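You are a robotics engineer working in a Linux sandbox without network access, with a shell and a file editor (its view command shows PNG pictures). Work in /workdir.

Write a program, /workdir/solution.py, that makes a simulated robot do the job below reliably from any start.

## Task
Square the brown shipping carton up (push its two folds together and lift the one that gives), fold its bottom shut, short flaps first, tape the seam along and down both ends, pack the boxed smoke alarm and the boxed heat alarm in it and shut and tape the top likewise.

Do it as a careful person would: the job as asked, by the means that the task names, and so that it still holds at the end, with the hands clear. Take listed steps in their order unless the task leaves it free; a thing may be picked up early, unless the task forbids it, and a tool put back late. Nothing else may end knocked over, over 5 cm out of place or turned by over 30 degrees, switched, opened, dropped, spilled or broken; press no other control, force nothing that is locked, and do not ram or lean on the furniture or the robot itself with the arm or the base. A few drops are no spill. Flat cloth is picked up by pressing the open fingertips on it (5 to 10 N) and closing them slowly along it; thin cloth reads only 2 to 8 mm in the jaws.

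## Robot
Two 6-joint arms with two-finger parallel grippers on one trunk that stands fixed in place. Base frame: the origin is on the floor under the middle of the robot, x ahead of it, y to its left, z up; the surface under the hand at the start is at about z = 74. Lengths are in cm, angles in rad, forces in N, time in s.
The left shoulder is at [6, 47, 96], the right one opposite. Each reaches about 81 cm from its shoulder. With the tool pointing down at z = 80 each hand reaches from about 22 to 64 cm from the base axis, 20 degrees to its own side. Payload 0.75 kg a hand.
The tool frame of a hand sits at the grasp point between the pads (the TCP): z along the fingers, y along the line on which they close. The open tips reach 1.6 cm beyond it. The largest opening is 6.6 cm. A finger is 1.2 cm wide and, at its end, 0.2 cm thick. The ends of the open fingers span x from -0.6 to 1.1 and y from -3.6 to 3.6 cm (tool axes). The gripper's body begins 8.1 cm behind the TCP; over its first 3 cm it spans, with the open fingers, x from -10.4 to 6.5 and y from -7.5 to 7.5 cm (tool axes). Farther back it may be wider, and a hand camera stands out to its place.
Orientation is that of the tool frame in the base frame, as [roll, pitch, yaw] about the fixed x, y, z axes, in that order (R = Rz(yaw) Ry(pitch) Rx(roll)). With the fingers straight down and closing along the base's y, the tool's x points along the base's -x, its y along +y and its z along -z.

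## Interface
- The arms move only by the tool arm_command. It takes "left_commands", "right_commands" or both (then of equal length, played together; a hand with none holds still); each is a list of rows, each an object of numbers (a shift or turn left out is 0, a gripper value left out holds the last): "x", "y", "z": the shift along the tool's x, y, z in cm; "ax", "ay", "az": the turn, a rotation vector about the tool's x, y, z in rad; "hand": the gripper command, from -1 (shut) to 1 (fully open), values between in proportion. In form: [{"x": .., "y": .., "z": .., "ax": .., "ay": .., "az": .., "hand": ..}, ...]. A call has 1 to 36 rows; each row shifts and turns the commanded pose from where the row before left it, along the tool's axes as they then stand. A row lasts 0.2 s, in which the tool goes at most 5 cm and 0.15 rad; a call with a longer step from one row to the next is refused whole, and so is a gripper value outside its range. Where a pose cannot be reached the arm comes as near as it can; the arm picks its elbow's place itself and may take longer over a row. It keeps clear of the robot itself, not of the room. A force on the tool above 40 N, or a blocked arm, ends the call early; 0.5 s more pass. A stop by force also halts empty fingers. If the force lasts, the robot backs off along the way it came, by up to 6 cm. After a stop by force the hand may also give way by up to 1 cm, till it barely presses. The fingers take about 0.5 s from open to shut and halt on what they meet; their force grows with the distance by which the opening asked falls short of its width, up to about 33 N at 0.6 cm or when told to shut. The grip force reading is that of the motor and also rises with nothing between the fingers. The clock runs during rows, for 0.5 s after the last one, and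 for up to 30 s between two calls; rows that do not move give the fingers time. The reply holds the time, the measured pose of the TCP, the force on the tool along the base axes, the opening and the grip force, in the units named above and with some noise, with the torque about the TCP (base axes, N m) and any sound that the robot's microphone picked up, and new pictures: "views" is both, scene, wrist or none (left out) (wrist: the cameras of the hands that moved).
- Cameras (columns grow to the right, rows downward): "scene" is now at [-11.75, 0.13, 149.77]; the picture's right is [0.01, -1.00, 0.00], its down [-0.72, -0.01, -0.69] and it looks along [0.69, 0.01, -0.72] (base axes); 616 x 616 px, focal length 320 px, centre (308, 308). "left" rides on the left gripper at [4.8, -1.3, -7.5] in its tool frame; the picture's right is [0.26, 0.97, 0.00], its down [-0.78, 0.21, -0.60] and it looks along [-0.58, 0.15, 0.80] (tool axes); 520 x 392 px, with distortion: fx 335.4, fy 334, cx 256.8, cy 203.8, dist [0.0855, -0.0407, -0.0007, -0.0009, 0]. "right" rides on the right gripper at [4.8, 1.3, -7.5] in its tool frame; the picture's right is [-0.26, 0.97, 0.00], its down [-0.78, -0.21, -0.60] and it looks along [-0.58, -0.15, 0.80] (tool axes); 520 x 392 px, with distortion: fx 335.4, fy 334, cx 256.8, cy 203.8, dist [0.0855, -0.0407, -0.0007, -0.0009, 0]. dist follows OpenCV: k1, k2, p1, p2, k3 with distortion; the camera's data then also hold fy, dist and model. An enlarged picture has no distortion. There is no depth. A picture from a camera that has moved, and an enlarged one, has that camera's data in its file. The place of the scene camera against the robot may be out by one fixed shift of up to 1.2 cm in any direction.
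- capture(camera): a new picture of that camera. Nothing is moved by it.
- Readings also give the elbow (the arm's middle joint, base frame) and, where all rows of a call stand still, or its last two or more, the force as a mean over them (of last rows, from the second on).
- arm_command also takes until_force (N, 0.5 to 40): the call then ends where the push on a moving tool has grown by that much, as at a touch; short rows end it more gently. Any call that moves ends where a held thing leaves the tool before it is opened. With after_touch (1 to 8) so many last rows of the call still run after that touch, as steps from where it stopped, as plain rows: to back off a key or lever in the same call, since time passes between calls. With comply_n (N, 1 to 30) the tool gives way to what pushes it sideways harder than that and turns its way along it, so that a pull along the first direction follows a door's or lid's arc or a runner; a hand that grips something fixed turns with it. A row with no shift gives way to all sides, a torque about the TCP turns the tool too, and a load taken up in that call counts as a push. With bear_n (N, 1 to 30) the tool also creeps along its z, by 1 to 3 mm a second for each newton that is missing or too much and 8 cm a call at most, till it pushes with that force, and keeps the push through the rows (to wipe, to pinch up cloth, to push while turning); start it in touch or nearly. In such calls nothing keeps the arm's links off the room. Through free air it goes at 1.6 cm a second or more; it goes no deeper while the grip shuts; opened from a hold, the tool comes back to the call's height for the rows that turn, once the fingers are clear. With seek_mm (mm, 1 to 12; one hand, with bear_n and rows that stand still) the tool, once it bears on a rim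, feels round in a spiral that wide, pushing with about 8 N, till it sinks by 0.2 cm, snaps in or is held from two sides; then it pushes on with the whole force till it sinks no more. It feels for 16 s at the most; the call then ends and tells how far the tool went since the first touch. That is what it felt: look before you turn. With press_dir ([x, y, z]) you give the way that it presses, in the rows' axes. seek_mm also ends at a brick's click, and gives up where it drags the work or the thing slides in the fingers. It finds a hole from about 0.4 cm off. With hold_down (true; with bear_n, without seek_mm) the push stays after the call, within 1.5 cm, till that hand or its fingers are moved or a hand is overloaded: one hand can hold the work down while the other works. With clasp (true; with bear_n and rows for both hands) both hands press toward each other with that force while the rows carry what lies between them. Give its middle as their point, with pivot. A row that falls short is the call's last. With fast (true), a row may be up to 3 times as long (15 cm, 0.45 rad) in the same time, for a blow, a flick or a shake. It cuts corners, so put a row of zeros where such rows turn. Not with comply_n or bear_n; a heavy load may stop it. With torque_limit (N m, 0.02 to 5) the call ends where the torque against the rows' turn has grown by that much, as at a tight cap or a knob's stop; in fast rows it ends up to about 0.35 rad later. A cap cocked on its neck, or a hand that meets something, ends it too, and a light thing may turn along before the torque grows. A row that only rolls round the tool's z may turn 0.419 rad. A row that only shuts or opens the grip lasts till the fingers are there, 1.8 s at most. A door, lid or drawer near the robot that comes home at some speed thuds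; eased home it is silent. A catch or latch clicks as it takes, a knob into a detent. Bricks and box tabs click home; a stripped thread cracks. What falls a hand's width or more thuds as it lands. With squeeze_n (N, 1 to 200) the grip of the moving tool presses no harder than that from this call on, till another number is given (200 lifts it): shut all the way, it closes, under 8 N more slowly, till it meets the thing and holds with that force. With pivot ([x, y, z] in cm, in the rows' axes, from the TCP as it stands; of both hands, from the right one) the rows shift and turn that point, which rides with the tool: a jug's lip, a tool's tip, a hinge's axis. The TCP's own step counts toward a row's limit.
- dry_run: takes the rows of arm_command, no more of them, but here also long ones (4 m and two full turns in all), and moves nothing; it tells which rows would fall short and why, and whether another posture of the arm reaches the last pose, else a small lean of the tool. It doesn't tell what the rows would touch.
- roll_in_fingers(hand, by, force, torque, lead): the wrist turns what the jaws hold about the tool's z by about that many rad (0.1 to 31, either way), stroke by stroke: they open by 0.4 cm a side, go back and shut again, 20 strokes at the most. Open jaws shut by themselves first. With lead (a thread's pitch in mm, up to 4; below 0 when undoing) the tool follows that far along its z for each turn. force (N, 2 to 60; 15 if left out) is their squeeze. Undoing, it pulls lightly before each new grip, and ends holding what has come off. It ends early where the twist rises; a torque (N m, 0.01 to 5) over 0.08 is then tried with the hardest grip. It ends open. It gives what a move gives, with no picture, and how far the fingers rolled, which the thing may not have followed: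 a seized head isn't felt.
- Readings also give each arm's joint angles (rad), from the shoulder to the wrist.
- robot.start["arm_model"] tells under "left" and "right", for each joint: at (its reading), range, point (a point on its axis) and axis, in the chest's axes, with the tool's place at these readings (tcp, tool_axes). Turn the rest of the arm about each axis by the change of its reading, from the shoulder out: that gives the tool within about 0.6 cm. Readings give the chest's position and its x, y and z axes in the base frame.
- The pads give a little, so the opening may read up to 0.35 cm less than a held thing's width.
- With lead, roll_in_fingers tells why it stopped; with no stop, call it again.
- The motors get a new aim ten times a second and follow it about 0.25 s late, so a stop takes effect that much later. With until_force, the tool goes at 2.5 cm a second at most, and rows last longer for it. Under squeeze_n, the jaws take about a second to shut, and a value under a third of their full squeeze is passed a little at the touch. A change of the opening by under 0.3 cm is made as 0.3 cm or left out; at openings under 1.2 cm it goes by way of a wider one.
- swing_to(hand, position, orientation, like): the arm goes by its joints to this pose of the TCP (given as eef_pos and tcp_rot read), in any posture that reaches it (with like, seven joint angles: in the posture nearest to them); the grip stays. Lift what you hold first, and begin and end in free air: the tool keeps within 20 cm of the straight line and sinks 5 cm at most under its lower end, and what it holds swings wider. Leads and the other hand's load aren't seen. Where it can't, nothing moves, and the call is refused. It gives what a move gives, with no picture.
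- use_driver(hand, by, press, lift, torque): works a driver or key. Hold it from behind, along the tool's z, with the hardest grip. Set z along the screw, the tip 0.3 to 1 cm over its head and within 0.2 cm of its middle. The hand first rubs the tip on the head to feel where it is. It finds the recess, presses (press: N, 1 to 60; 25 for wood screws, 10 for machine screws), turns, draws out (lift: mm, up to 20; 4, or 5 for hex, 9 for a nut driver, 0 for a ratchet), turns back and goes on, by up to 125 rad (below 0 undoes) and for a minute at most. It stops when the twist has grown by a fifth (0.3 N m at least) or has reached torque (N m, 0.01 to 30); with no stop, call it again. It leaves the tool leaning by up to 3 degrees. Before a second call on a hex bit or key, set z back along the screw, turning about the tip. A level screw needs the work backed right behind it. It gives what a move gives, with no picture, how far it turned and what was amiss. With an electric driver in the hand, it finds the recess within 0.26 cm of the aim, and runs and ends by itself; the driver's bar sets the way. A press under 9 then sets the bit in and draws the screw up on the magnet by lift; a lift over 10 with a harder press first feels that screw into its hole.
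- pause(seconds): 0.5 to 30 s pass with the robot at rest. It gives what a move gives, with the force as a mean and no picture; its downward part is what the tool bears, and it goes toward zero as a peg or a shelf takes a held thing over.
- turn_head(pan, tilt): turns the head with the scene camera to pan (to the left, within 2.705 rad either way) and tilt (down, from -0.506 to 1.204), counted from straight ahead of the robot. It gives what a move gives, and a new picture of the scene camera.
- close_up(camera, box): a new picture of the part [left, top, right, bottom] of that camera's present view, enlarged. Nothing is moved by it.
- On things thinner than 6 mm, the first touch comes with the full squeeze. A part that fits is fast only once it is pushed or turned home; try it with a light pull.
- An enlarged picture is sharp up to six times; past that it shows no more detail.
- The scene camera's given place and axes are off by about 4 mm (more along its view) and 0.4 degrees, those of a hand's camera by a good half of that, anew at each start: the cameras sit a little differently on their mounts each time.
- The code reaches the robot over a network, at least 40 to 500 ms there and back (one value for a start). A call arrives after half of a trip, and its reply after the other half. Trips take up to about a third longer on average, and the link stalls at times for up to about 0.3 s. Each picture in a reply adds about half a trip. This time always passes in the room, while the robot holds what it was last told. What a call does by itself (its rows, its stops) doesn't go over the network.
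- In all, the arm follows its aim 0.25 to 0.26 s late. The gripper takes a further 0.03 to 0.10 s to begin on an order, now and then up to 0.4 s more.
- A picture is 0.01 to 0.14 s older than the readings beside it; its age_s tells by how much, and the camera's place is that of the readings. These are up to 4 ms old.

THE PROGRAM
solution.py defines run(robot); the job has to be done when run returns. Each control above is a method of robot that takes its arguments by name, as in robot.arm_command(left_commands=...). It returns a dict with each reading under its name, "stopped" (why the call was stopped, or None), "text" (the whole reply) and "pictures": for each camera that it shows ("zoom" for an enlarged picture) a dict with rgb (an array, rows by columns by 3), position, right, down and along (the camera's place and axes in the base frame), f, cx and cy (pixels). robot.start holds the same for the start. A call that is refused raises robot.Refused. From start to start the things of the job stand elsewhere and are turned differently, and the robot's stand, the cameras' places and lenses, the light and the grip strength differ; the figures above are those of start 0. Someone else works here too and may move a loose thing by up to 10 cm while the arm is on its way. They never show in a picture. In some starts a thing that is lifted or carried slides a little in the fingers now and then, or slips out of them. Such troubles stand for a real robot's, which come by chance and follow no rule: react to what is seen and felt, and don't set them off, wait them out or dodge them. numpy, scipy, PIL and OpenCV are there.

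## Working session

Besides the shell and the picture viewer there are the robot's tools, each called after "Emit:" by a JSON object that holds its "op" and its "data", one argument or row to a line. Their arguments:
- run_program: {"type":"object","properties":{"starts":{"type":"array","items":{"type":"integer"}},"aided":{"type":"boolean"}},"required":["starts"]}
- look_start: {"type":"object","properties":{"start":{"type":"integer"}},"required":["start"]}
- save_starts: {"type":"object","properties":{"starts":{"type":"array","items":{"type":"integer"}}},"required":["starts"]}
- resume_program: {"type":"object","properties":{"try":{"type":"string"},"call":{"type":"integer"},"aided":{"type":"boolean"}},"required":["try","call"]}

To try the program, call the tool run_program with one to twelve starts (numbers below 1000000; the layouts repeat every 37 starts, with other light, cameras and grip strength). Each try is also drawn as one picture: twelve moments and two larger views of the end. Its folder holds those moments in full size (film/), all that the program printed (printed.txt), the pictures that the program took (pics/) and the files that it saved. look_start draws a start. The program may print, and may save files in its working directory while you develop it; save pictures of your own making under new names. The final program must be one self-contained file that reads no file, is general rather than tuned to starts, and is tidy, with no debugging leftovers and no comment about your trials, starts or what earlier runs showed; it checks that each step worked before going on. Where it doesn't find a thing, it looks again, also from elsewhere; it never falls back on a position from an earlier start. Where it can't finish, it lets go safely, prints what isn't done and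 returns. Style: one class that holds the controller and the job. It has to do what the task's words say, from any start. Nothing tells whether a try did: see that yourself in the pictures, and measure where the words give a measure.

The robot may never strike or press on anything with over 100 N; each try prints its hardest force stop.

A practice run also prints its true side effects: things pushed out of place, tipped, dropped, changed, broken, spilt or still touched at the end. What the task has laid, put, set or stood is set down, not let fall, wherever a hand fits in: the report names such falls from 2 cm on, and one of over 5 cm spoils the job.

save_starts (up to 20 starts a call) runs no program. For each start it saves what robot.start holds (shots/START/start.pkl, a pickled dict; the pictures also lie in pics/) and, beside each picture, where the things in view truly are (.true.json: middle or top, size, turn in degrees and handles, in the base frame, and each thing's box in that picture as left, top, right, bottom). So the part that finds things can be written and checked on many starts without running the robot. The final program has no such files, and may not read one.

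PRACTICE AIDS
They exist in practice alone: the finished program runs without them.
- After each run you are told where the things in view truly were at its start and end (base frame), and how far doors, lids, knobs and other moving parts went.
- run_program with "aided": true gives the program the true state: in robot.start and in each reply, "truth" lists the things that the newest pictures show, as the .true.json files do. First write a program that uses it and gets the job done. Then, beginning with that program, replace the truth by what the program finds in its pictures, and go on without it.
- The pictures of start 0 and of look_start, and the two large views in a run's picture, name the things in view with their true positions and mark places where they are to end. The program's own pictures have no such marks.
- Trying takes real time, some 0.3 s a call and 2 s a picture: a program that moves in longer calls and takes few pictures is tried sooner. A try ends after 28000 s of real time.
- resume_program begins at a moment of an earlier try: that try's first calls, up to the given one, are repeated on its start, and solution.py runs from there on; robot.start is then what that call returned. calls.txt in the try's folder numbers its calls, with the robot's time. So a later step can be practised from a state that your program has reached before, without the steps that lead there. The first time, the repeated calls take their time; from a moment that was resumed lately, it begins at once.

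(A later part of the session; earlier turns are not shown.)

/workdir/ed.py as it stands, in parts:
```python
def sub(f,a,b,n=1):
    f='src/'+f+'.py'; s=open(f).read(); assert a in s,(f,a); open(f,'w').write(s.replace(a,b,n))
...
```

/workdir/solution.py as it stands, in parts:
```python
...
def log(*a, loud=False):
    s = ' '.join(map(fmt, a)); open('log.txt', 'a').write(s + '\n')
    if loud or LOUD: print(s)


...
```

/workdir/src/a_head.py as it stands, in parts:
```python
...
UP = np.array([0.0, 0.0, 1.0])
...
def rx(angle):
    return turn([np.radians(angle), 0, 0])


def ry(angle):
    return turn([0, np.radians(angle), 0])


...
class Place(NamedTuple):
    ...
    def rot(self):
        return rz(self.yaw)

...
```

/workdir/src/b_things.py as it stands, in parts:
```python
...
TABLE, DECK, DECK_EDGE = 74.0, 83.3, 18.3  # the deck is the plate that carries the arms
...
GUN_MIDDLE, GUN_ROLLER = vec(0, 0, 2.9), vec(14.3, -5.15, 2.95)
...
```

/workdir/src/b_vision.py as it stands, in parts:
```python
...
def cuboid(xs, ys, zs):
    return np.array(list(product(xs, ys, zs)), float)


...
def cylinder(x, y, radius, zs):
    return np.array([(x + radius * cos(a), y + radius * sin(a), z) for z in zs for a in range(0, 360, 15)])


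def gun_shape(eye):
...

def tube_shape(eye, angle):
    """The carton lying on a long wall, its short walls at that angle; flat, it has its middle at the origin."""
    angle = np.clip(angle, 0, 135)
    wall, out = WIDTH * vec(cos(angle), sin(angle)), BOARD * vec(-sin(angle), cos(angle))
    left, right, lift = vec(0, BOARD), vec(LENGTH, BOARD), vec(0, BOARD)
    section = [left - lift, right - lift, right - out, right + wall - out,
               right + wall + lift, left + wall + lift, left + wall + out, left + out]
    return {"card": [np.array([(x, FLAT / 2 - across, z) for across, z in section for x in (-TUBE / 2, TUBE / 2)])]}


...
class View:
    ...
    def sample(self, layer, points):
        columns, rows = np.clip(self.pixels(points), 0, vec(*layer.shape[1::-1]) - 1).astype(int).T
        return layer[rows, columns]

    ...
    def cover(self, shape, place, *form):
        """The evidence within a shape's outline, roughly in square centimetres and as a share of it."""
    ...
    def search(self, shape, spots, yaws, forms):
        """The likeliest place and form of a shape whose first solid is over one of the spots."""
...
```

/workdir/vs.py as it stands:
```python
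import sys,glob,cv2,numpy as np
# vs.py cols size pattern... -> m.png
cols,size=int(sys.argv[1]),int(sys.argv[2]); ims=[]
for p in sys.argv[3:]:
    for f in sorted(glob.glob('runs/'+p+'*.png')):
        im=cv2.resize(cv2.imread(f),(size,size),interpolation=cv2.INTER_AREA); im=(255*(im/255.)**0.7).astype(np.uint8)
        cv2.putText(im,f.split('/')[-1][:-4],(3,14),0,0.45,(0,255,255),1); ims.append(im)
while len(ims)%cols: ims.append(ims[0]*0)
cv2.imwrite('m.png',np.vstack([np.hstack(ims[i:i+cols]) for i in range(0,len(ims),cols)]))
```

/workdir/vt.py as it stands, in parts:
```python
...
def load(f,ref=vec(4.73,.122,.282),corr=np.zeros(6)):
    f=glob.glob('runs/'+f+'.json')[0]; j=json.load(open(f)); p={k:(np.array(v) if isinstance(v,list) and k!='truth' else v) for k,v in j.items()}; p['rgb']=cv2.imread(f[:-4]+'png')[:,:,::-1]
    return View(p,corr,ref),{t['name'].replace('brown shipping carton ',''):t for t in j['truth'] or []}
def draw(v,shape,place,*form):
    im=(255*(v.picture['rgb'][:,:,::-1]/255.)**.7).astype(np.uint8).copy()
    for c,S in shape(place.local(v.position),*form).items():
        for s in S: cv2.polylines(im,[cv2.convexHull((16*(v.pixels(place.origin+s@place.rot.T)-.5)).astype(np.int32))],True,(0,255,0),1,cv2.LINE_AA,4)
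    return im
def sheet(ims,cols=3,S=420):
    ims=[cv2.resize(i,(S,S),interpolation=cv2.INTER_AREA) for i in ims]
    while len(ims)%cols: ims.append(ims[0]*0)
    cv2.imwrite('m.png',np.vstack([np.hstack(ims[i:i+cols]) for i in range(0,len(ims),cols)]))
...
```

```bash
cd /workdir && cat src/z_dev.py
```

```text
# ============================================================================ DEV
import sys, base64, json, pickle, time, traceback
np.set_printoptions(precision=2, suppress=True, linewidth=170)
STATE, FIRST, LAST, NOTES, LOUD = None, 0, 99, True, False
#CONFIG


def fmt(x):
    if isinstance(x, Place): return '(%.1f %.1f %.1f|%.0f)' % (*x.origin, x.yaw)
    if isinstance(x, (float, np.floating)): return '%.2f' % x
    return str(x)


def log(*a, loud=False):
    s = ' '.join(map(fmt, a)); open('log.txt', 'a').write(s + '\n')
    if loud or LOUD: print(s)


class Counting:
    def __init__(self, robot, n):
        self._r, self.n, self.start, self.Refused, self.heard, self.T, self.pic = robot, n, robot.start, robot.Refused, [], {}, None

    def __getattr__(self, name):
        def call(**kw):
            self.n += 1
            r = getattr(self._r, name)(**kw)
            if r.get('pictures'):
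                self.pic = next(iter(r['pictures'].values())); self.truth = r.get('truth') or []
                self.T = {t['name'].replace('brown shipping carton ', ''): t for t in self.truth}
            for l in r['text'].split('\n'):
                if l.startswith('heard'):
                    self.heard.append(l[7:])
                    if set(l[7:].replace(',', ' ').split()) - {'rip', 'snap'}: log('  HEARD', self.n, l[:100], loud=True)
                elif name not in ('dry_run', 'capture', 'close_up', 'turn_head') and not l.startswith(('hardest', 'stops so', 'time', 'left_', 'right_', 'chest', 'head', 'left joints', 'right joints', 'truth')) and l.strip():
                    log('  TEXT', self.n, l[:110], loud='left the tool' not in l)
            return r
        return call


def true_place(T, name, guess):
    if name in BOXES:
        t = T['boxed ' + name]; return Place(vec(*t['centre'][:2], t['foot_top_z'][0]), guess.yaw + wrap(t['yaw'] - guess.yaw, 180))
    if name == 'tape gun':
        t = T['red tape gun']; return Place(vec(*t['centre'][:2], TABLE), t['yaw'])
    if name == 'carton' and guess.origin[2] > 75: return true_carton(T, guess)
    t = T['inside']; p = Place(vec(*t['top'][:2], TABLE), t['yaw'] + 90)
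    return Place(p.at(5.7, -8.5, 0), p.yaw)


class Dev(CartonPacker):
    def save(self, tag, **more):
        cam, name = self.robot.pic, 'g%03d_%s' % (self.robot.n, tag.replace(' ', '_'))
        cv2.imwrite(name + '.png', cam['rgb'][:, :, ::-1])
        json.dump({k: (v.tolist() if hasattr(v, 'tolist') else v) for k, v in cam.items() if k != 'rgb'} | {'truth': self.robot.truth, 'corr': self.correction.tolist(), 'tint': self.table_tint.tolist(), 'read': {k: v for k, v in self.reply.items() if k.startswith(('left', 'right'))}} | more, open(name + '.json', 'w'))

    def state(self):
        T = self.robot.T; g = lambda n, k='now': T.get(n, {}).get(k)
        try: c = fmt(true_carton(T, self.carton))
        except Exception: c = ''
        r = lambda x: '-' if x is None else '%.0f' % x
        if 'back wall' in T and 'left wall' in T and abs(g('left wall', 'centre')[2] - 88.9) > 0.5 and (g('left bottom flap') or 0) < 5: c += ' %s %s' % (np.array(g('left wall', 'centre')), np.array(g('back wall', 'centre')))
        return f"| {c} wall {r(g('left wall'))} B {' '.join(r(g(n + ' bottom flap')) for n in ('left', 'right', 'front', 'back'))} T {' '.join(r(g(n + ' top flap')) for n in ('left', 'right', 'front', 'back'))}" + self.gun_state()

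    def gun_state(self):
        t = self.robot.T.get('red tape gun')
        if not t or t['centre'][2] < 82 or 'handles' not in t: return ''
        try: K = true_carton(self.robot.T, self.carton)
        except Exception: return ''
        c, h = K.local(np.array(t['centre']))[0], K.local(np.array(t['handles'][0]))[0]
        return ' gun x %.1f tilt %s' % (c + (c - h) * 1.5, t.get('tilt'))

    def note(self, tag, *a, loud=False):
        s = ''
        if tag == 'seen':
            if isinstance(a[1], Place):
                self.save(a[0], place=[*a[1].origin, a[1].yaw])
                try:
                    t = true_place(self.robot.T, a[0], a[1]); e = (a[1].origin - t.origin)[:2]; s = 'ERR %.2f %.2f %.1f' % (*e, wrap(a[1].yaw - t.yaw))
                    if a[0] in ('carton', 'lying carton'): s += ' ' + self.state()
                except Exception: pass
        elif tag in ('tip', 'box held', 'gun held'): self.save(tag, offset=[o.tolist() for o in self.offset.values()])
        elif tag == 'still': self.save(tag, place=[*a[0].origin, a[0].yaw])
        elif tag not in ('roll', 'calibrated') and not tag.startswith('q ') and (NOTES is True or any(tag.startswith(n) for n in NOTES) or tag in ('end', 'failed', 'retry')):
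            self.look(self.carton.origin if self.carton else vec(38, -10, 80), 30); self.save(tag); s = self.state()
        log(self.robot.n, tag, *a, ' '.join(self.robot.heard), s, loud=loud); self.robot.heard.clear()

    def checkpoint(self, tag):
        st = {k: v for k, v in self.__dict__.items() if k not in ('robot', 'reply', 'overview', 'put_back', 'gun_rest', 'rises', 'seen')}
        plain = lambda v: ({'_t': type(v).__name__, 'v': tuple(v)} if isinstance(v, (Aim, Place)) else {k: plain(x) for k, x in v.items()} if isinstance(v, dict) else v)
        open('cp_%03d_%s.b64' % (self.robot.n, tag.replace(' ', '_')), 'wb').write(base64.b64encode(pickle.dumps((self.robot.n, plain(st)))))
        log('==', self.robot.n, 't=%.0f' % self.reply['time'], tag)


def true_carton(T, guess):
    yaws = [np.degrees(np.arctan2(t['axis'][1], t['axis'][0])) for n, t in T.items() if 'flap' in n and n[0] in 'fb']
    yaws = yaws or [np.degrees(np.arctan2(t['axis'][1], t['axis'][0])) + 90 for n, t in T.items() if 'flap' in n]
    yaw = guess.yaw + np.mean([wrap(y + 90 - guess.yaw, 180) for y in yaws])
    walls = {n: np.array(T[n]['centre']) for n in ('left wall', 'right wall', 'back wall', 'brown shipping carton') if n in T}
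    for a, b in (('left wall', 'right wall'), ('back wall', 'brown shipping carton')):
        if a in walls and b in walls: return Place((walls[a] + walls[b]) / 2, yaw)
    cs = []
    for n, w in walls.items():
        d = rz(yaw) @ (vec(0, 12.17, 0) if n[0] in 'lr' else vec(8.67, 0, 0))
        cs.append(min((w + d, w - d), key=lambda c: np.linalg.norm((c - guess.origin)[:2])))
    return Place(np.mean(cs, axis=0), yaw)


def run(robot):
    n, st = pickle.loads(base64.b64decode(STATE)) if STATE else (0, {})
    job = Dev(Counting(robot, n))
    rich = lambda v: ({'Aim': Aim, 'Place': Place}[v['_t']](*v['v']) if '_t' in v else {k: rich(x) for k, x in v.items()}) if isinstance(v, dict) else v
    job.__dict__.update(rich(st))
    if 'gun_rest' in st: job.gun_home = job.gun_rest
    try:
        if 'custom' in globals(): return custom(job)
        for i, (name, step) in enumerate(job.steps()):
            if FIRST <= i <= LAST:
                job.checkpoint('%d %s' % (i, name)); step()
        job.checkpoint('%d end' % (LAST + 1)); job.note('end', loud=True)
    except Exception:
        log('FAILED', repr(sys.exc_info()[1])[:200], [f'{f.name}:{f.lineno}' for f in traceback.extract_tb(sys.exc_info()[2])][1:], loud=True); job.note('failed', loud=True)
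```

```bash
cd /workdir && cat > fwst.py <<'E'
import glob,re,collections
C=collections.Counter(); ex=collections.defaultdict(list)
for f in sorted(glob.glob('runs/1[2-4][0-9]_*/log.txt')):
    L=[l for l in open(f).read().split('\n')]
    for i,l in enumerate(L):
        if re.match(r'\d+ roll \[\S+\s+-4.7\s+-5\. \]',l):
            R=[x for x in L[i:i+30] if re.match(r'\d+ (roll|retry)',x)]
            s=[]
            for x in R:
                if 'retry' in x: s.append('RETRY'); break
                m=re.match(r'\d+ roll \[(.*?)\] \[(.*?)\](.*)',x); v=list(map(float,m[1].split()))
                if v[0]>-11.3: break
                s.append(''.join({'rip':'r','snap':'S'}.get(t.strip(),'') for t in m[3].split(',')) or '-')
            k=' '.join(s[:3])+' | '+''.join(s[3:]).replace('-','')
            C[k]+=1; ex[k].append(f.split('/')[1])
for k,v in C.most_common(): print(v,k,ex[k][:3])
E
python3 fwst.py
```

```text
126 r r r | r ['121_start38', '121_start38', '121_start40']
54 r r - | r ['123_start37', '123_start45', '123_start50']
44 r r r |  ['123_start37', '123_start54', '123_start54']
3 r - - | RETRY ['147_start98', '147_start98', '147_start98']
2 - r - | rr ['141_start105', '141_start105']
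2 r - r | r ['141_start105', '141_start105']
2 - r r |  ['141_start105', '141_start105']
2 - r - | rrr ['142_start109', '142_start109']
2 r - r | rr ['142_start109', '142_start109']
2 - r r | r ['142_start109', '142_start109']
1 r Sr r | rr ['121_start46']
1 rSr Sr - | rr ['121_start48']
1 r - - | SRETRY ['147_start98']
```

```bash
cd /workdir && grep -n "find_fallen" src/*.py; ls runs/147_start97 | grep -E "^g4[3-9]|^cp" ; grep -n -E "fallen|retry|FAILED|TEXT|HEARD" runs/147_start97/log.txt | cut -c1-200; sed -n 1,140p src/e_job.py
```

```text
src/d_see.py:120:    def find_fallen(self, name):
src/e_job.py:119:            fallen = {name: box for name in self.unpacked if (box := self.find_fallen(name))}
src/e_job.py:590:            flipped = self.find_fallen("tape gun")
cp_000_0_getting_ready.b64
cp_027_1_setting_the_boxes_aside.b64
cp_074_2_squaring_the_carton_up.b64
cp_142_3_standing_the_carton_bottom_up.b64
cp_154_4_folding_the_bottom_shut.b64
cp_191_5_taping_the_bottom.b64
cp_274_6_turning_the_carton_over.b64
cp_298_7_packing_the_alarms.b64
cp_377_8_folding_the_top_shut.b64
cp_410_9_taping_the_top.b64
g432_still.json
g432_still.png
g439_retry.json
g439_retry.png
g448_carton.json
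g448_carton.png
g451_still.json
g451_still.png
g460_tape_gun.json
g460_tape_gun.png
g462_tape_gun.json
g462_tape_gun.png
g466_tape_gun.json
g466_tape_gun.png
g470_tape_gun.json
g470_tape_gun.png
g471_retry.json
g471_retry.png
g476_carton.json
g476_carton.png
g479_still.json
g479_still.png
g488_tape_gun.json
g488_tape_gun.png
g490_tape_gun.json
g490_tape_gun.png
g494_tape_gun.json
g494_tape_gun.png
g498_tape_gun.json
g498_tape_gun.png
g499_retry.json
g499_retry.png
239:  TEXT 438 stopped in row 16 (right hand): the held thing left the tool; the commanded pose is now the measured one
240:439 retry tape a thing slipped out of the fingers  | (37.5 -14.7 80.5|49) wall 90 B 90 - 90 90 T 90 90 90 89
244:456 fallen tape gun (53.0 -51.2 74.0|132) -0.23 0.14  
249:471 retry tape the tape gun was not found  | (37.3 -14.6 80.5|48) wall 90 B 90 - 90 90 T 90 - 88 87
253:484 fallen tape gun (52.8 -51.3 74.0|132) -0.23 0.14  
258:499 retry tape the tape gun was not found  | (37.4 -14.7 80.5|48) wall 90 B 90 - 90 90 T 90 - 89 88
262:512 fallen tape gun (52.8 -51.3 74.0|133) -0.23 0.14  
267:527 retry tape the tape gun was not found  | (37.3 -14.6 80.5|48) wall 90 B 90 - 90 90 T 90 90 89 88
271:540 fallen tape gun (52.8 -51.3 74.0|133) -0.23 0.14  
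276:FAILED Trouble('the tape gun was not found') ['<lambda>:1725', 'persist:757', 'tape:1669', 'ready_gun:1503', 'find_gun:897', 'find:861']

    # ------------------------------------------------------------------------ the boxes

    @staticmethod
    def on_box(place, grasp, height=0.0, jaw=0.0, weight=BOX_WEIGHT):
        """The aim for a grasp, which is given in the box's frame, with the box that high over the place."""
        return Aim(place.at(*grasp.pos) + height * UP, place.rot @ grasp.rot, jaw, np.r_[weight * UP, 0, 0, 0])

    def other_boxes(self, name):
        return [self.seen[other][1] for other in self.unpacked if other != name]

    def plan_parking(self, box, others, slot):
        """The hand, the grasp and the place in the slot with which a box is moved most easily."""
        best = None
        for hand, yaw, lean, tilt in product(SIDE, (0, 180), range(-50, 51, 10), (0, -8, 8)):
            grasp = Aim(vec(0, 0, BOX[2] - 1.8), rz(yaw) @ rx(tilt) @ ry(lean) @ DOWN)
            aim = self.on_box(box, grasp)
            taking = joint_margin(hand, [aim, aim.shifted(12 * UP)])
            if taking < 0.1:
                continue
            points = outline_at(aim)
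            room = min([clearance(points, other, BOX) for other in others] + [points[:, 2].min() - TABLE])
            beyond = points[points[:, 2] < TABLE + 28, 0].max() - max(box.origin[0] + 4, 54)
            for place in (Place(slot, 90), Place(slot, -90)):
                margin = min(taking, joint_margin(hand, [self.on_box(place, grasp, h) for h in (0, 7)]))
                cost = (abs(lean) + 4 * abs(tilt) + 4 * max(beyond, 0) + 40 * max(1.5 - room, 0)
                        + 100 * max(0.4 - margin, 0))
                if margin > 0.1 and (best is None or cost < best[0]):
                    best = cost, hand, grasp, place
        if best is None:
            raise Trouble("a box is out of reach")
        return best[1:]

    def take_box(self, name, box, hand, grasp):
        """Takes a box, aiming by the hand's own camera at the last; gives the place that it had."""
        self.astray.add(name)
        self.travel(**{hand: self.on_box(box, grasp, 9, OPEN, 0)})
        self.move(**{hand: self.on_box(box, grasp, 6, OPEN, 0)})
        self.settle(hand)
        place, share = self.look_from(hand).fit(self.seen[name][0], box)
        self.note("q wrist", box.local(place.origin), place.yaw - box.yaw, share)
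        if share < 0.4 or place.distance(box) > 3 or abs(place.yaw - box.yaw) > 15:
            raise Trouble(f"the {name} has been moved")
        self.move(1.0, **{hand: self.on_box(place, grasp, 4.5, OPEN, 0)})
        self.settle(hand)
        self.move(1.0, **{hand: self.on_box(place, grasp, 0, OPEN, 0)})
        self.check_arrival(hand)
        self.grip(hand, BOX[1] - 0.2, lambda: self.carry_box(hand, grasp, place, 14))
        return place

    def carry_box(self, hand, grasp, place, height):
        self.travel(**{hand: self.on_box(place, grasp, height)})
        self.set_down(hand, grasp, place)

    def set_down(self, hand, grasp, place):
        self.move(1.0, **{hand: self.on_box(place, grasp, 1.0)})
        self.settle(hand)
        self.move(0.5, **{hand: self.on_box(place, grasp, -0.3, weight=0)})
        self.release(hand)
        self.move(2.0, **{hand: self.on_box(place, grasp, 7, OPEN, 0)})

    @staticmethod
    def at_side(hand, box, posture, spot, gap=0.0, push=0.0):
        """The back of a shut finger on a side of a fallen box; the spot is y and z in the box's frame."""
        end = SIDE[hand] * np.sign(sin(box.yaw))
        rot = rz(wrap(box.yaw - 90, 180)) @ leaning(hand, 36, *posture)
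        return Aim.touching(box.at(end * (BOX[0] / 2 + gap), *spot), rot, TIP, 0,
                            push * (0.1 * UP - end * box.rot[:, 0]))

    def plan_tipping(self, box, others):
        """How much room the hands have to raise the box's end that is toward y, and their best postures."""
        def room(hand, posture):
            aims = [self.at_side(hand, box, posture, spot, gap) for spot in (*TIPPING, (0, 24)) for gap in (0, 5)]
            points = np.vstack([outline_at(aim, 0) for aim in aims])
            gaps = [clearance(points, other, BOX) for other in others] + [clearance(points, *DECK_BLOCK) - 0.5]
            return min(joint_margin(hand, aims), min(gaps) / 4)

        postures = {hand: max(product((-115, 115), range(-20, 21, 10)), key=partial(room, hand)) for hand in SIDE}
        return min(room(hand, posture) for hand, posture in postures.items()), postures

    def tip_up(self, name, box):
        """Lifts a fallen box by one end, at best its top, so that it swings upright; slides it if it lies awkwardly."""
        for quarter in (0, 90, -90, 180):
            frame = Place(box.origin, box.yaw + quarter)
            room, postures = self.plan_tipping(frame, self.other_boxes(name))
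            self.note("q tipping", quarter, room, postures, loud=True)
            if room > 0.12 and abs(sin(frame.yaw)) > 0.6:
                self.bands[name] = 0 if quarter else BAND
                return self.clasp(name, lambda *args: {hand: self.at_side(hand, frame, postures[hand], *args)
                                                       for hand in SIDE}, TIPPING, 12)
        _, y, z = box.origin
        spot = vec(4, np.copysign(12, y), z) if z > DECK - 1 else vec(38, min(y, 10), z)
        goal = Place(spot, 90 * round(box.yaw / 90))
        hand = "left" if y > 0 else "right"
        rot = box.toward(goal, 0.5).rot.T @ leaning(hand, 25, 0, -10)
        self.drag(name, box, goal, {hand: ((0, 0, BOX[1]), rot)}, 2.5)

    def park(self, name):
        """Stands a box that has been found in the slot on the deck that is farther from the other box."""
        box, others = self.seen[name][1], self.other_boxes(name)
        slot = max(SLOTS, key=lambda slot: sum(np.linalg.norm(slot - other.origin) for other in others))
        hand, grasp, place = self.plan_parking(box, others, slot)
        box = self.take_box(name, box, hand, grasp)
        self.move(2.0, **{hand: self.on_box(box, grasp, DECK + 3 - box.origin[2])})
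        self.carry_box(hand, grasp, place, 3)
        self.go_home(hand)
        self.astray.remove(name)

    def park_boxes(self):
        """Sees to it that the boxes that are not yet packed stand in the slots, out of the way of the carton."""
        def is_parked(box):
            return abs(sin(box.yaw)) > 0.95 and min(np.linalg.norm(box.origin - slot) for slot in SLOTS) < 3

        def turn_of(name):
            x, _, z = boxes[name].origin
            return z < DECK - 1, name in fallen, x

        for _ in range(9):
            fallen = {name: box for name in self.unpacked if (box := self.find_fallen(name))}
            boxes = {name: fallen.get(name) or self.find_box(name) for name in self.unpacked}
            waiting = [name for name, box in boxes.items() if name in fallen or not is_parked(box)]
            if not waiting:
                return
            name = min(waiting, key=turn_of)
            if name in fallen:
                self.tip_up(name, boxes[name])
            else:
                self.park(name)
        raise Trouble("the boxes could not be set aside")

    def is_packed(self, name):
        """Whether the colour of a box's top shows inside the open carton."""
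        self.centre("top")
        tops = self.carton.level(TABLE + 2 * BOARD + BOX[2])
        view = self.look(tops.origin, 18)
        spots = tops.origin + cuboid(range(-8, 9), range(-11, 12), [0]) @ tops.rot.T
        self.note("packed", name, np.sum(view.sample(view.evidence[BOXES[name]], spots) > 0.5))
        return np.sum(view.sample(view.evidence[BOXES[name]], spots) > 0.5) > 8

    def measure_box(self, name, grasp):
```

```bash
cd /workdir && python3 vs.py 2 640 147_start97/g439 147_start97/g460 && python3 -c "
import json
d=json.load(open('runs/147_start97/g439_retry.json'))
for t in d['truth']: print({k:v for k,v in t.items() if k not in ('box',)})
" | cut -c1-260 | grep -v flap | grep -v wall; sed -n 232,243p runs/147_start97/log.txt | cut -c1-200
```

```text
{'name': 'brown shipping carton', 'centre': [43.2, -8.2, 80.5], 'size': [24.0, 12.6, 0.4], 'yaw': -42.0, 'tilt': 90, 'foot_top_z': [74.2, 86.8]}
{'name': 'brown shipping carton inside', 'top': [37.4, -14.7, 74.8], 'size': [22.8, 15.8], 'yaw': -42.0}
{'name': 'boxed heat alarm', 'centre': [33.3, -10.7, 79.9], 'size': [10.4, 5.2, 10.4], 'yaw': 136.0, 'tilt': 0, 'foot_top_z': [74.7, 85.1]}
{'name': 'red tape gun', 'centre': [49.9, -49.9, 78.9], 'size': [30.7, 12.5, 5.8], 'yaw': 129.0, 'tilt': 90, 'foot_top_z': [67.6, 90.3], 'handles': [[55.8, -57.2, 77.2]]}
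{'name': 'carton leaflet', 'centre': [73.7, -15.4, 87.3], 'size': [42.0, 19.3, 26.5], 'yaw': -91.0, 'tilt': 0, 'foot_top_z': [74.0, 100.5]}
423 still (37.8 -14.5 86.4|49) (37.8 -14.4 86.4|49) 331.32 332.42 0.69  
424 held shut [-0.35  7.36  0.61]  
426 seen tape gun (43.4 -63.3 74.0|3) 0.92  ERR 0.09 0.51 0.2
427 seen carton (37.4 -14.1 86.4|48) 0.59 88.67  ERR -0.05 0.61 -0.3 | (37.5 -14.7 80.5|49) wall 90 B 90 - 90 90 T 90 90 90 90
429 q arrival 0.39 [ 0.02 -0.   -0.39]  
432 still (43.4 -63.3 74.0|3) (43.4 -63.3 74.0|3) 108.51 108.83 0.91  
433 q arrival 0.13 [ 0.1  -0.05  0.05]  
  TEXT 438 stopped in row 16 (right hand): the held thing left the tool; the commanded pose is now the measured one
439 retry tape a thing slipped out of the fingers  | (37.5 -14.7 80.5|49) wall 90 B 90 - 90 90 T 90 90 90 89
448 seen carton (37.7 -14.5 86.4|49) 0.85 58.24  ERR 0.38 0.19 0.4 | (37.4 -14.7 80.5|49) wall - B - - - 90 T 88 88 52 52
451 still (37.7 -14.5 86.4|49) (37.8 -14.5 86.4|49) 338.65 339.87 0.70  
452 held shut [-0.41  7.28  1.05]  
```

View /workdir/m.png

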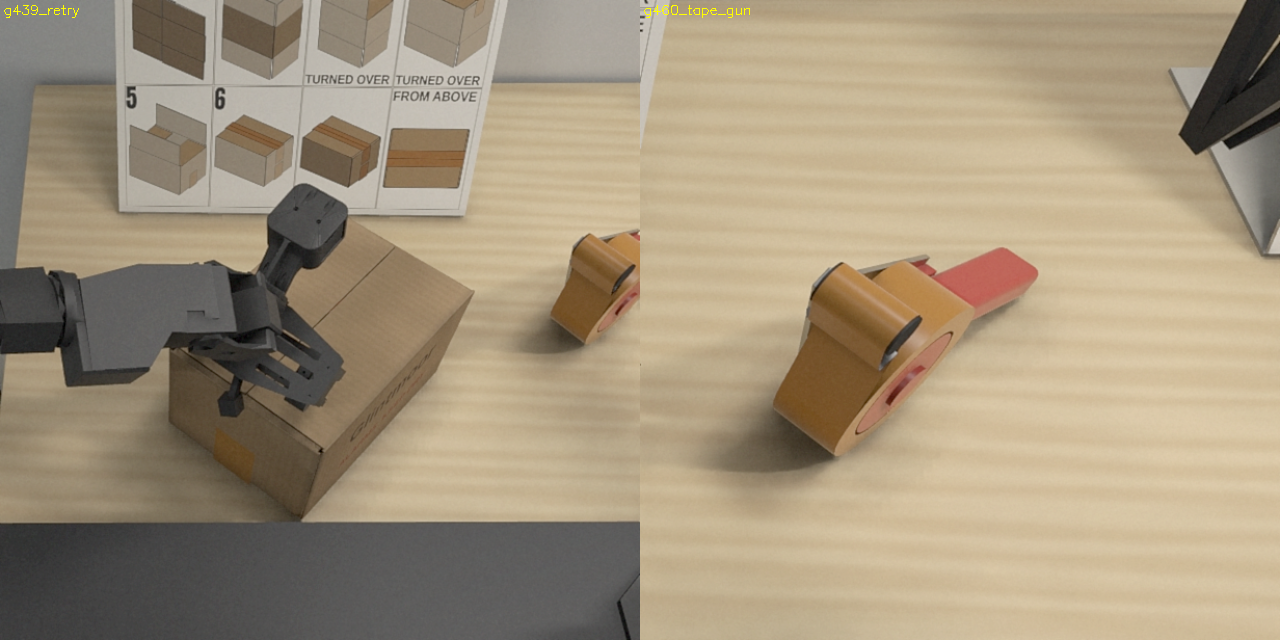

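```bash
cd /workdir && cat vt.py | head -50; cat ed.py; cat build.py
```

```text
# offline vision test on old snapshots
import json,glob,sys,time
exec(''.join(open(f).read() for f in sorted(glob.glob('src/[ab]_*.py'))))
np.set_printoptions(precision=2,suppress=True,linewidth=170)
exec(open('src/z_dev.py').read().split('def true_carton')[1].join(['def true_carton','']).split('def run')[0])
def load(f,ref=vec(4.73,.122,.282),corr=np.zeros(6)):
    f=glob.glob('runs/'+f+'.json')[0]; j=json.load(open(f)); p={k:(np.array(v) if isinstance(v,list) and k!='truth' else v) for k,v in j.items()}; p['rgb']=cv2.imread(f[:-4]+'png')[:,:,::-1]
    return View(p,corr,ref),{t['name'].replace('brown shipping carton ',''):t for t in j['truth'] or []}
def draw(v,shape,place,*form):
    im=(255*(v.picture['rgb'][:,:,::-1]/255.)**.7).astype(np.uint8).copy()
    for c,S in shape(place.local(v.position),*form).items():
        for s in S: cv2.polylines(im,[cv2.convexHull((16*(v.pixels(place.origin+s@place.rot.T)-.5)).astype(np.int32))],True,(0,255,0),1,cv2.LINE_AA,4)
    return im
def sheet(ims,cols=3,S=420):
    ims=[cv2.resize(i,(S,S),interpolation=cv2.INTER_AREA) for i in ims]
    while len(ims)%cols: ims.append(ims[0]*0)
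    cv2.imwrite('m.png',np.vstack([np.hstack(ims[i:i+cols]) for i in range(0,len(ims),cols)]))
if __name__=='__main__':
    ims=[]
    def rep(n,v,shape,g,*form):
        t=time.time(); r=v.fit(shape,Place(g.origin+vec(1.5,-2,0),g.yaw+6),*form); print(n,r[0].origin-g.origin,round(r[0].yaw-g.yaw,1),np.array(r[1:]),'%.2fs'%(time.time()-t)); ims.append(draw(v,shape,*r[:-1]))
    for f in('057*/g051_flat','057*/g067_flat'):
        v,T=load(f); t=T['inside']; p=Place(vec(*t['top'][:2],TABLE),t['yaw']+90); rep(f,v,flat_shape,Place(p.at(5.7,-8.5,0),p.yaw))
    for f in('057*/g090_tube','057*/g102_tube'):
        v,T=load(f); t=T['inside']; p=Place(vec(*t['top'][:2],TABLE),t['yaw']+90); a=T['left wall']['now'] if 'left wall' in T else 180-T['back wall']['now']; print(a); rep(f,v,tube_shape,Place(p.at(5.7,12,0),p.yaw),a+7)
    for f,e,sh,y in(('060*/g115_bottom_open','bottom',0,0),('060*/g153_bottom_shut','bottom',1,0),('060*/g160_bottom_shut','bottom',1,50),('062*/g386_end','top',1,50),('062*/g289_top_open','top',0,0)):
        v,T=load(f); p=true_carton(T,Place(vec(38,-8,90),y)); rep(f,v,carton_shape(HINGES[e],sh),Place(np.r_[p.origin[:2],HINGES[e]],p.yaw))
    v,T=load('060*/g169_gun'); t=T['red tape gun']; rep('gun',v,gun_shape,Place(vec(*t['centre'][:2],TABLE),t['yaw']))
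    for f in glob.glob('runs/061*/g*box.json'):
        v,T=load(f[5:-5])
        if v.picture['f']>400:
            n=min(BOXES,key=lambda n:np.linalg.norm(v.pixels(np.array(T['boxed '+n]['centre']))-308)); t=T['boxed '+n]; rep(n,v,box_shape(BOXES[n]),Place(vec(*t['centre'][:2],t['foot_top_z'][0]),t['yaw']))
    sheet(ims,4,320)
def sub(f,a,b,n=1):
    f='src/'+f+'.py'; s=open(f).read(); assert a in s,(f,a); open(f,'w').write(s.replace(a,b,n))
def between(f,a,b,new):
    f='src/'+f+'.py'; s=open(f).read(); i=s.index(a); j=s.index(b,i+1) if b else len(s); open(f,'w').write(s[:i]+new+s[j:])
import sys,glob,re
# build.py final | build.py [first last] [cp=run:call] [truth=0] [notes=a,b] [x=file]
parts=''.join(open(f).read() for f in sorted(glob.glob('src/[a-f]_*.py')))
a=sys.argv[1:]
if a==['final']:
    parts=re.sub(r'\n *self\.(note|checkpoint)\(.*','',parts)
    open('solution.py','w').write(parts.rstrip()+'\n'); sys.exit()
o=dict(x.split('=') for x in a if '=' in x); n=[int(x) for x in a if '=' not in x]
cfg=''
if n: cfg+='FIRST,LAST=%d,%d\n'%tuple(n)
if 'cp' in o:
    r,c=o['cp'].split(':'); f=glob.glob('runs/%s*/cp_%03d_*'%(r,int(c)))[0]; print(f); cfg+='STATE=%r\n'%open(f).read()
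if 'loud' in o: cfg+='LOUD=True\n'
if 'notes' in o: cfg+='NOTES=%r\n'%[x for x in o['notes'].split(',') if x]
open('solution.py','w').write(parts+open('src/z_dev.py').read().replace('#CONFIG',cfg)+(open(o['x']).read() if 'x' in o else ''))
```

```bash
cd /workdir && cat > /tmp/p.py <<'E'
import sys; sys.path.insert(0,'/workdir')
from ed import *
sub('b_vision','''def tube_shape(''','''def standing_gun_shape(rot, height):
    """The gun on the rim of its roll and the end of its handle; it is turned by `rot`, its middle that high."""
    solids = {**gun_shape(UP), "tape": [cylinder(*GUN_ROLLER[:2], 1.1, (0.55, 5.35))]}
    shape = {colour: [(solid - GUN_MIDDLE) @ rot.T + height * UP] for colour, (solid,) in solids.items()}
    return lambda eye: shape


STANDING_GUNS = standing_gun_shape(ry(-20.4) @ rx(-90), 4.9), standing_gun_shape(ry(-6.4) @ rx(90), 4.6)


def tube_shape(''')
E
python3 /tmp/p.py; cat > st1.py <<'E'
from vt import *
import random
random.seed(1)
fs=sorted(glob.glob('runs/1[2-4][0-9]_*/g*_tape_gun.json'))
odd=[];usual=[]
for f in fs:
    j=json.load(open(f)); t=[t for t in j['truth'] if t['name']=='red tape gun']
    if not t or j['f']<400: continue
    t=t[0]
    (odd if t['tilt']>20 or abs(t['yaw']-5)>25 else usual).append((f,t,j))
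print(len(odd),len(usual))
ims=[]
seen=set()
for f,t,j in [o for o in odd if (k:=(o[0].split('/')[1],round(o[1]['yaw']/5),o[1]['tilt'])) not in seen and not seen.add(k)][:14]+random.sample(usual,8):
    v,T=load(f[5:-5],np.array(j['tint']),np.array(j['corr']))
    c=np.array(t['centre']); spots=cuboid(np.arange(-16,17,2)+c[0],np.arange(-16,17,2)+c[1],[TABLE])
    out=[]
    for sh in (gun_shape,flipped_gun_shape,*STANDING_GUNS):
        g=v.search(sh,spots,range(0,360,30),[()])
        out.append('%5.0f %5.2f'%v.cover(sh,*g) if g else '    -     -')
        if t['tilt']==90 and sh is STANDING_GUNS[0]: ims.append(draw(v,sh,*g)); print(g)
    print(f[5:-14],t['centre'],t['yaw'],t['tilt'],'|'.join(out),flush=True)
sheet(ims,1,500)
E
timeout 550 python3 st1.py
```

```text
15 624
121_start43/g543 [38.5, -60.3, 76.7] 69.0 176    29  0.23|   96  0.54|   10  0.08|   14  0.32
134_start90/g270 [37.1, -43.7, 76.9] 40.0 0   113  0.94|   44  0.25|  109  0.82|   86  0.65
(Place(origin=array([ 50.49, -49.55,  74.  ]), yaw=np.float64(128.74710861942074)),)
147_start97/g460 [49.9, -49.9, 78.9] 129.0 90    14  0.14|  -31 -0.23|   45  0.54|   23  0.27
128_start55/g394 [48.0, -48.1, 76.9] 6.0 0    94  0.90|   36  0.24|   77  0.62|   66  0.54
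147_start83/g420 [48.0, -48.6, 76.9] 4.0 0    93  0.91|   35  0.24|   76  0.62|   64  0.54
121_start47/g394 [48.2, -53.8, 76.9] 4.0 0    97  0.93|   40  0.26|   79  0.63|   68  0.55
134_start25/g256 [43.5, -54.2, 76.9] 3.0 0   105  0.94|   43  0.27|   86  0.65|   74  0.57
123_start55/g027 [47.4, -48.8, 76.9] 5.0 0    94  0.90|   35  0.23|   77  0.61|   65  0.53
146_start113/g253 [47.4, -58.8, 76.9] 5.0 0   103  0.93|   45  0.28|   82  0.62|   71  0.55
143_start105/g499 [42.8, -48.4, 76.9] 7.0 0   102  0.92|   38  0.24|   83  0.64|   71  0.56
145_start112/g467 [48.0, -42.7, 76.9] 11.0 0    95  0.94|   37  0.25|   81  0.67|   68  0.58
```

```bash
cd /workdir && grep -h -E "^[0-9]+ fallen" runs/1[1-4]*/log.txt | awk '{print $3,$4,$(NF-1),$NF}' | sort | uniq -c | sort -k2,3 -k4n | awk '{printf "%s %s %s; ", $2,$4,$5} END{print ""}'
```

```text
heat -0.34 0.65; heat -0.28 0.58; heat -0.19 0.65; heat -0.16 0.71; heat -0.10 0.80; heat -0.09 0.51; heat -0.04 -0.19; heat 0.09 0.62; heat 0.12 0.85; heat 0.29 -0.08; heat 0.38 -0.08; heat 0.42 0.27; heat 0.53 0.34; heat 0.54 0.05; heat 0.54 0.29; heat 0.56 0.25; heat 0.56 0.29; heat 0.62 0.30; heat 0.73 crack; heat 0.81 0.42; heat 0.82 0.27; heat 0.84 0.46; heat 0.84 0.47; heat 0.84 0.50; heat 0.85 0.47; heat 0.86 0.60; heat 74.0|41) 0.37; smoke -0.42 0.89; smoke -0.18 0.75; smoke -0.08 0.65; smoke -0.00 0.80; smoke 0.02 0.74; smoke 0.23 0.78; smoke 0.69 0.18; smoke 0.69 0.04; smoke 0.71 0.42; smoke 0.72 0.45; smoke 0.72 0.30; smoke 0.72 0.42; smoke 0.72 0.43; smoke 0.73 0.43; smoke 0.81 0.41; smoke 74.0|101) -0.11; smoke 74.0|140) -0.19; smoke 74.0|216) 0.69; smoke 74.0|45) -0.31; smoke 74.0|217) 0.69; smoke 83.3|171) 0.36; smoke 83.3|91) 0.82; smoke 83.3|90) 0.82; tape -0.23 0.14; tape 0.20 0.91; tape 0.22 0.91; tape 0.22 0.90;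 tape 0.24 0.91; tape 0.24 0.93; tape 0.25 0.93; tape 0.25 0.94; tape 0.25 0.91; tape 0.25 0.92; tape 0.26 0.94; tape 0.26 0.91; tape 0.26 0.92; tape 0.27 0.92; tape 0.27 0.93; tape 0.28 0.91; tape 0.29 0.92; tape 0.29 0.94; tape 0.29 0.93; tape 0.31 0.93; tape 0.32 0.96; tape 0.33 0.94; tape 0.54 0.23; 
```

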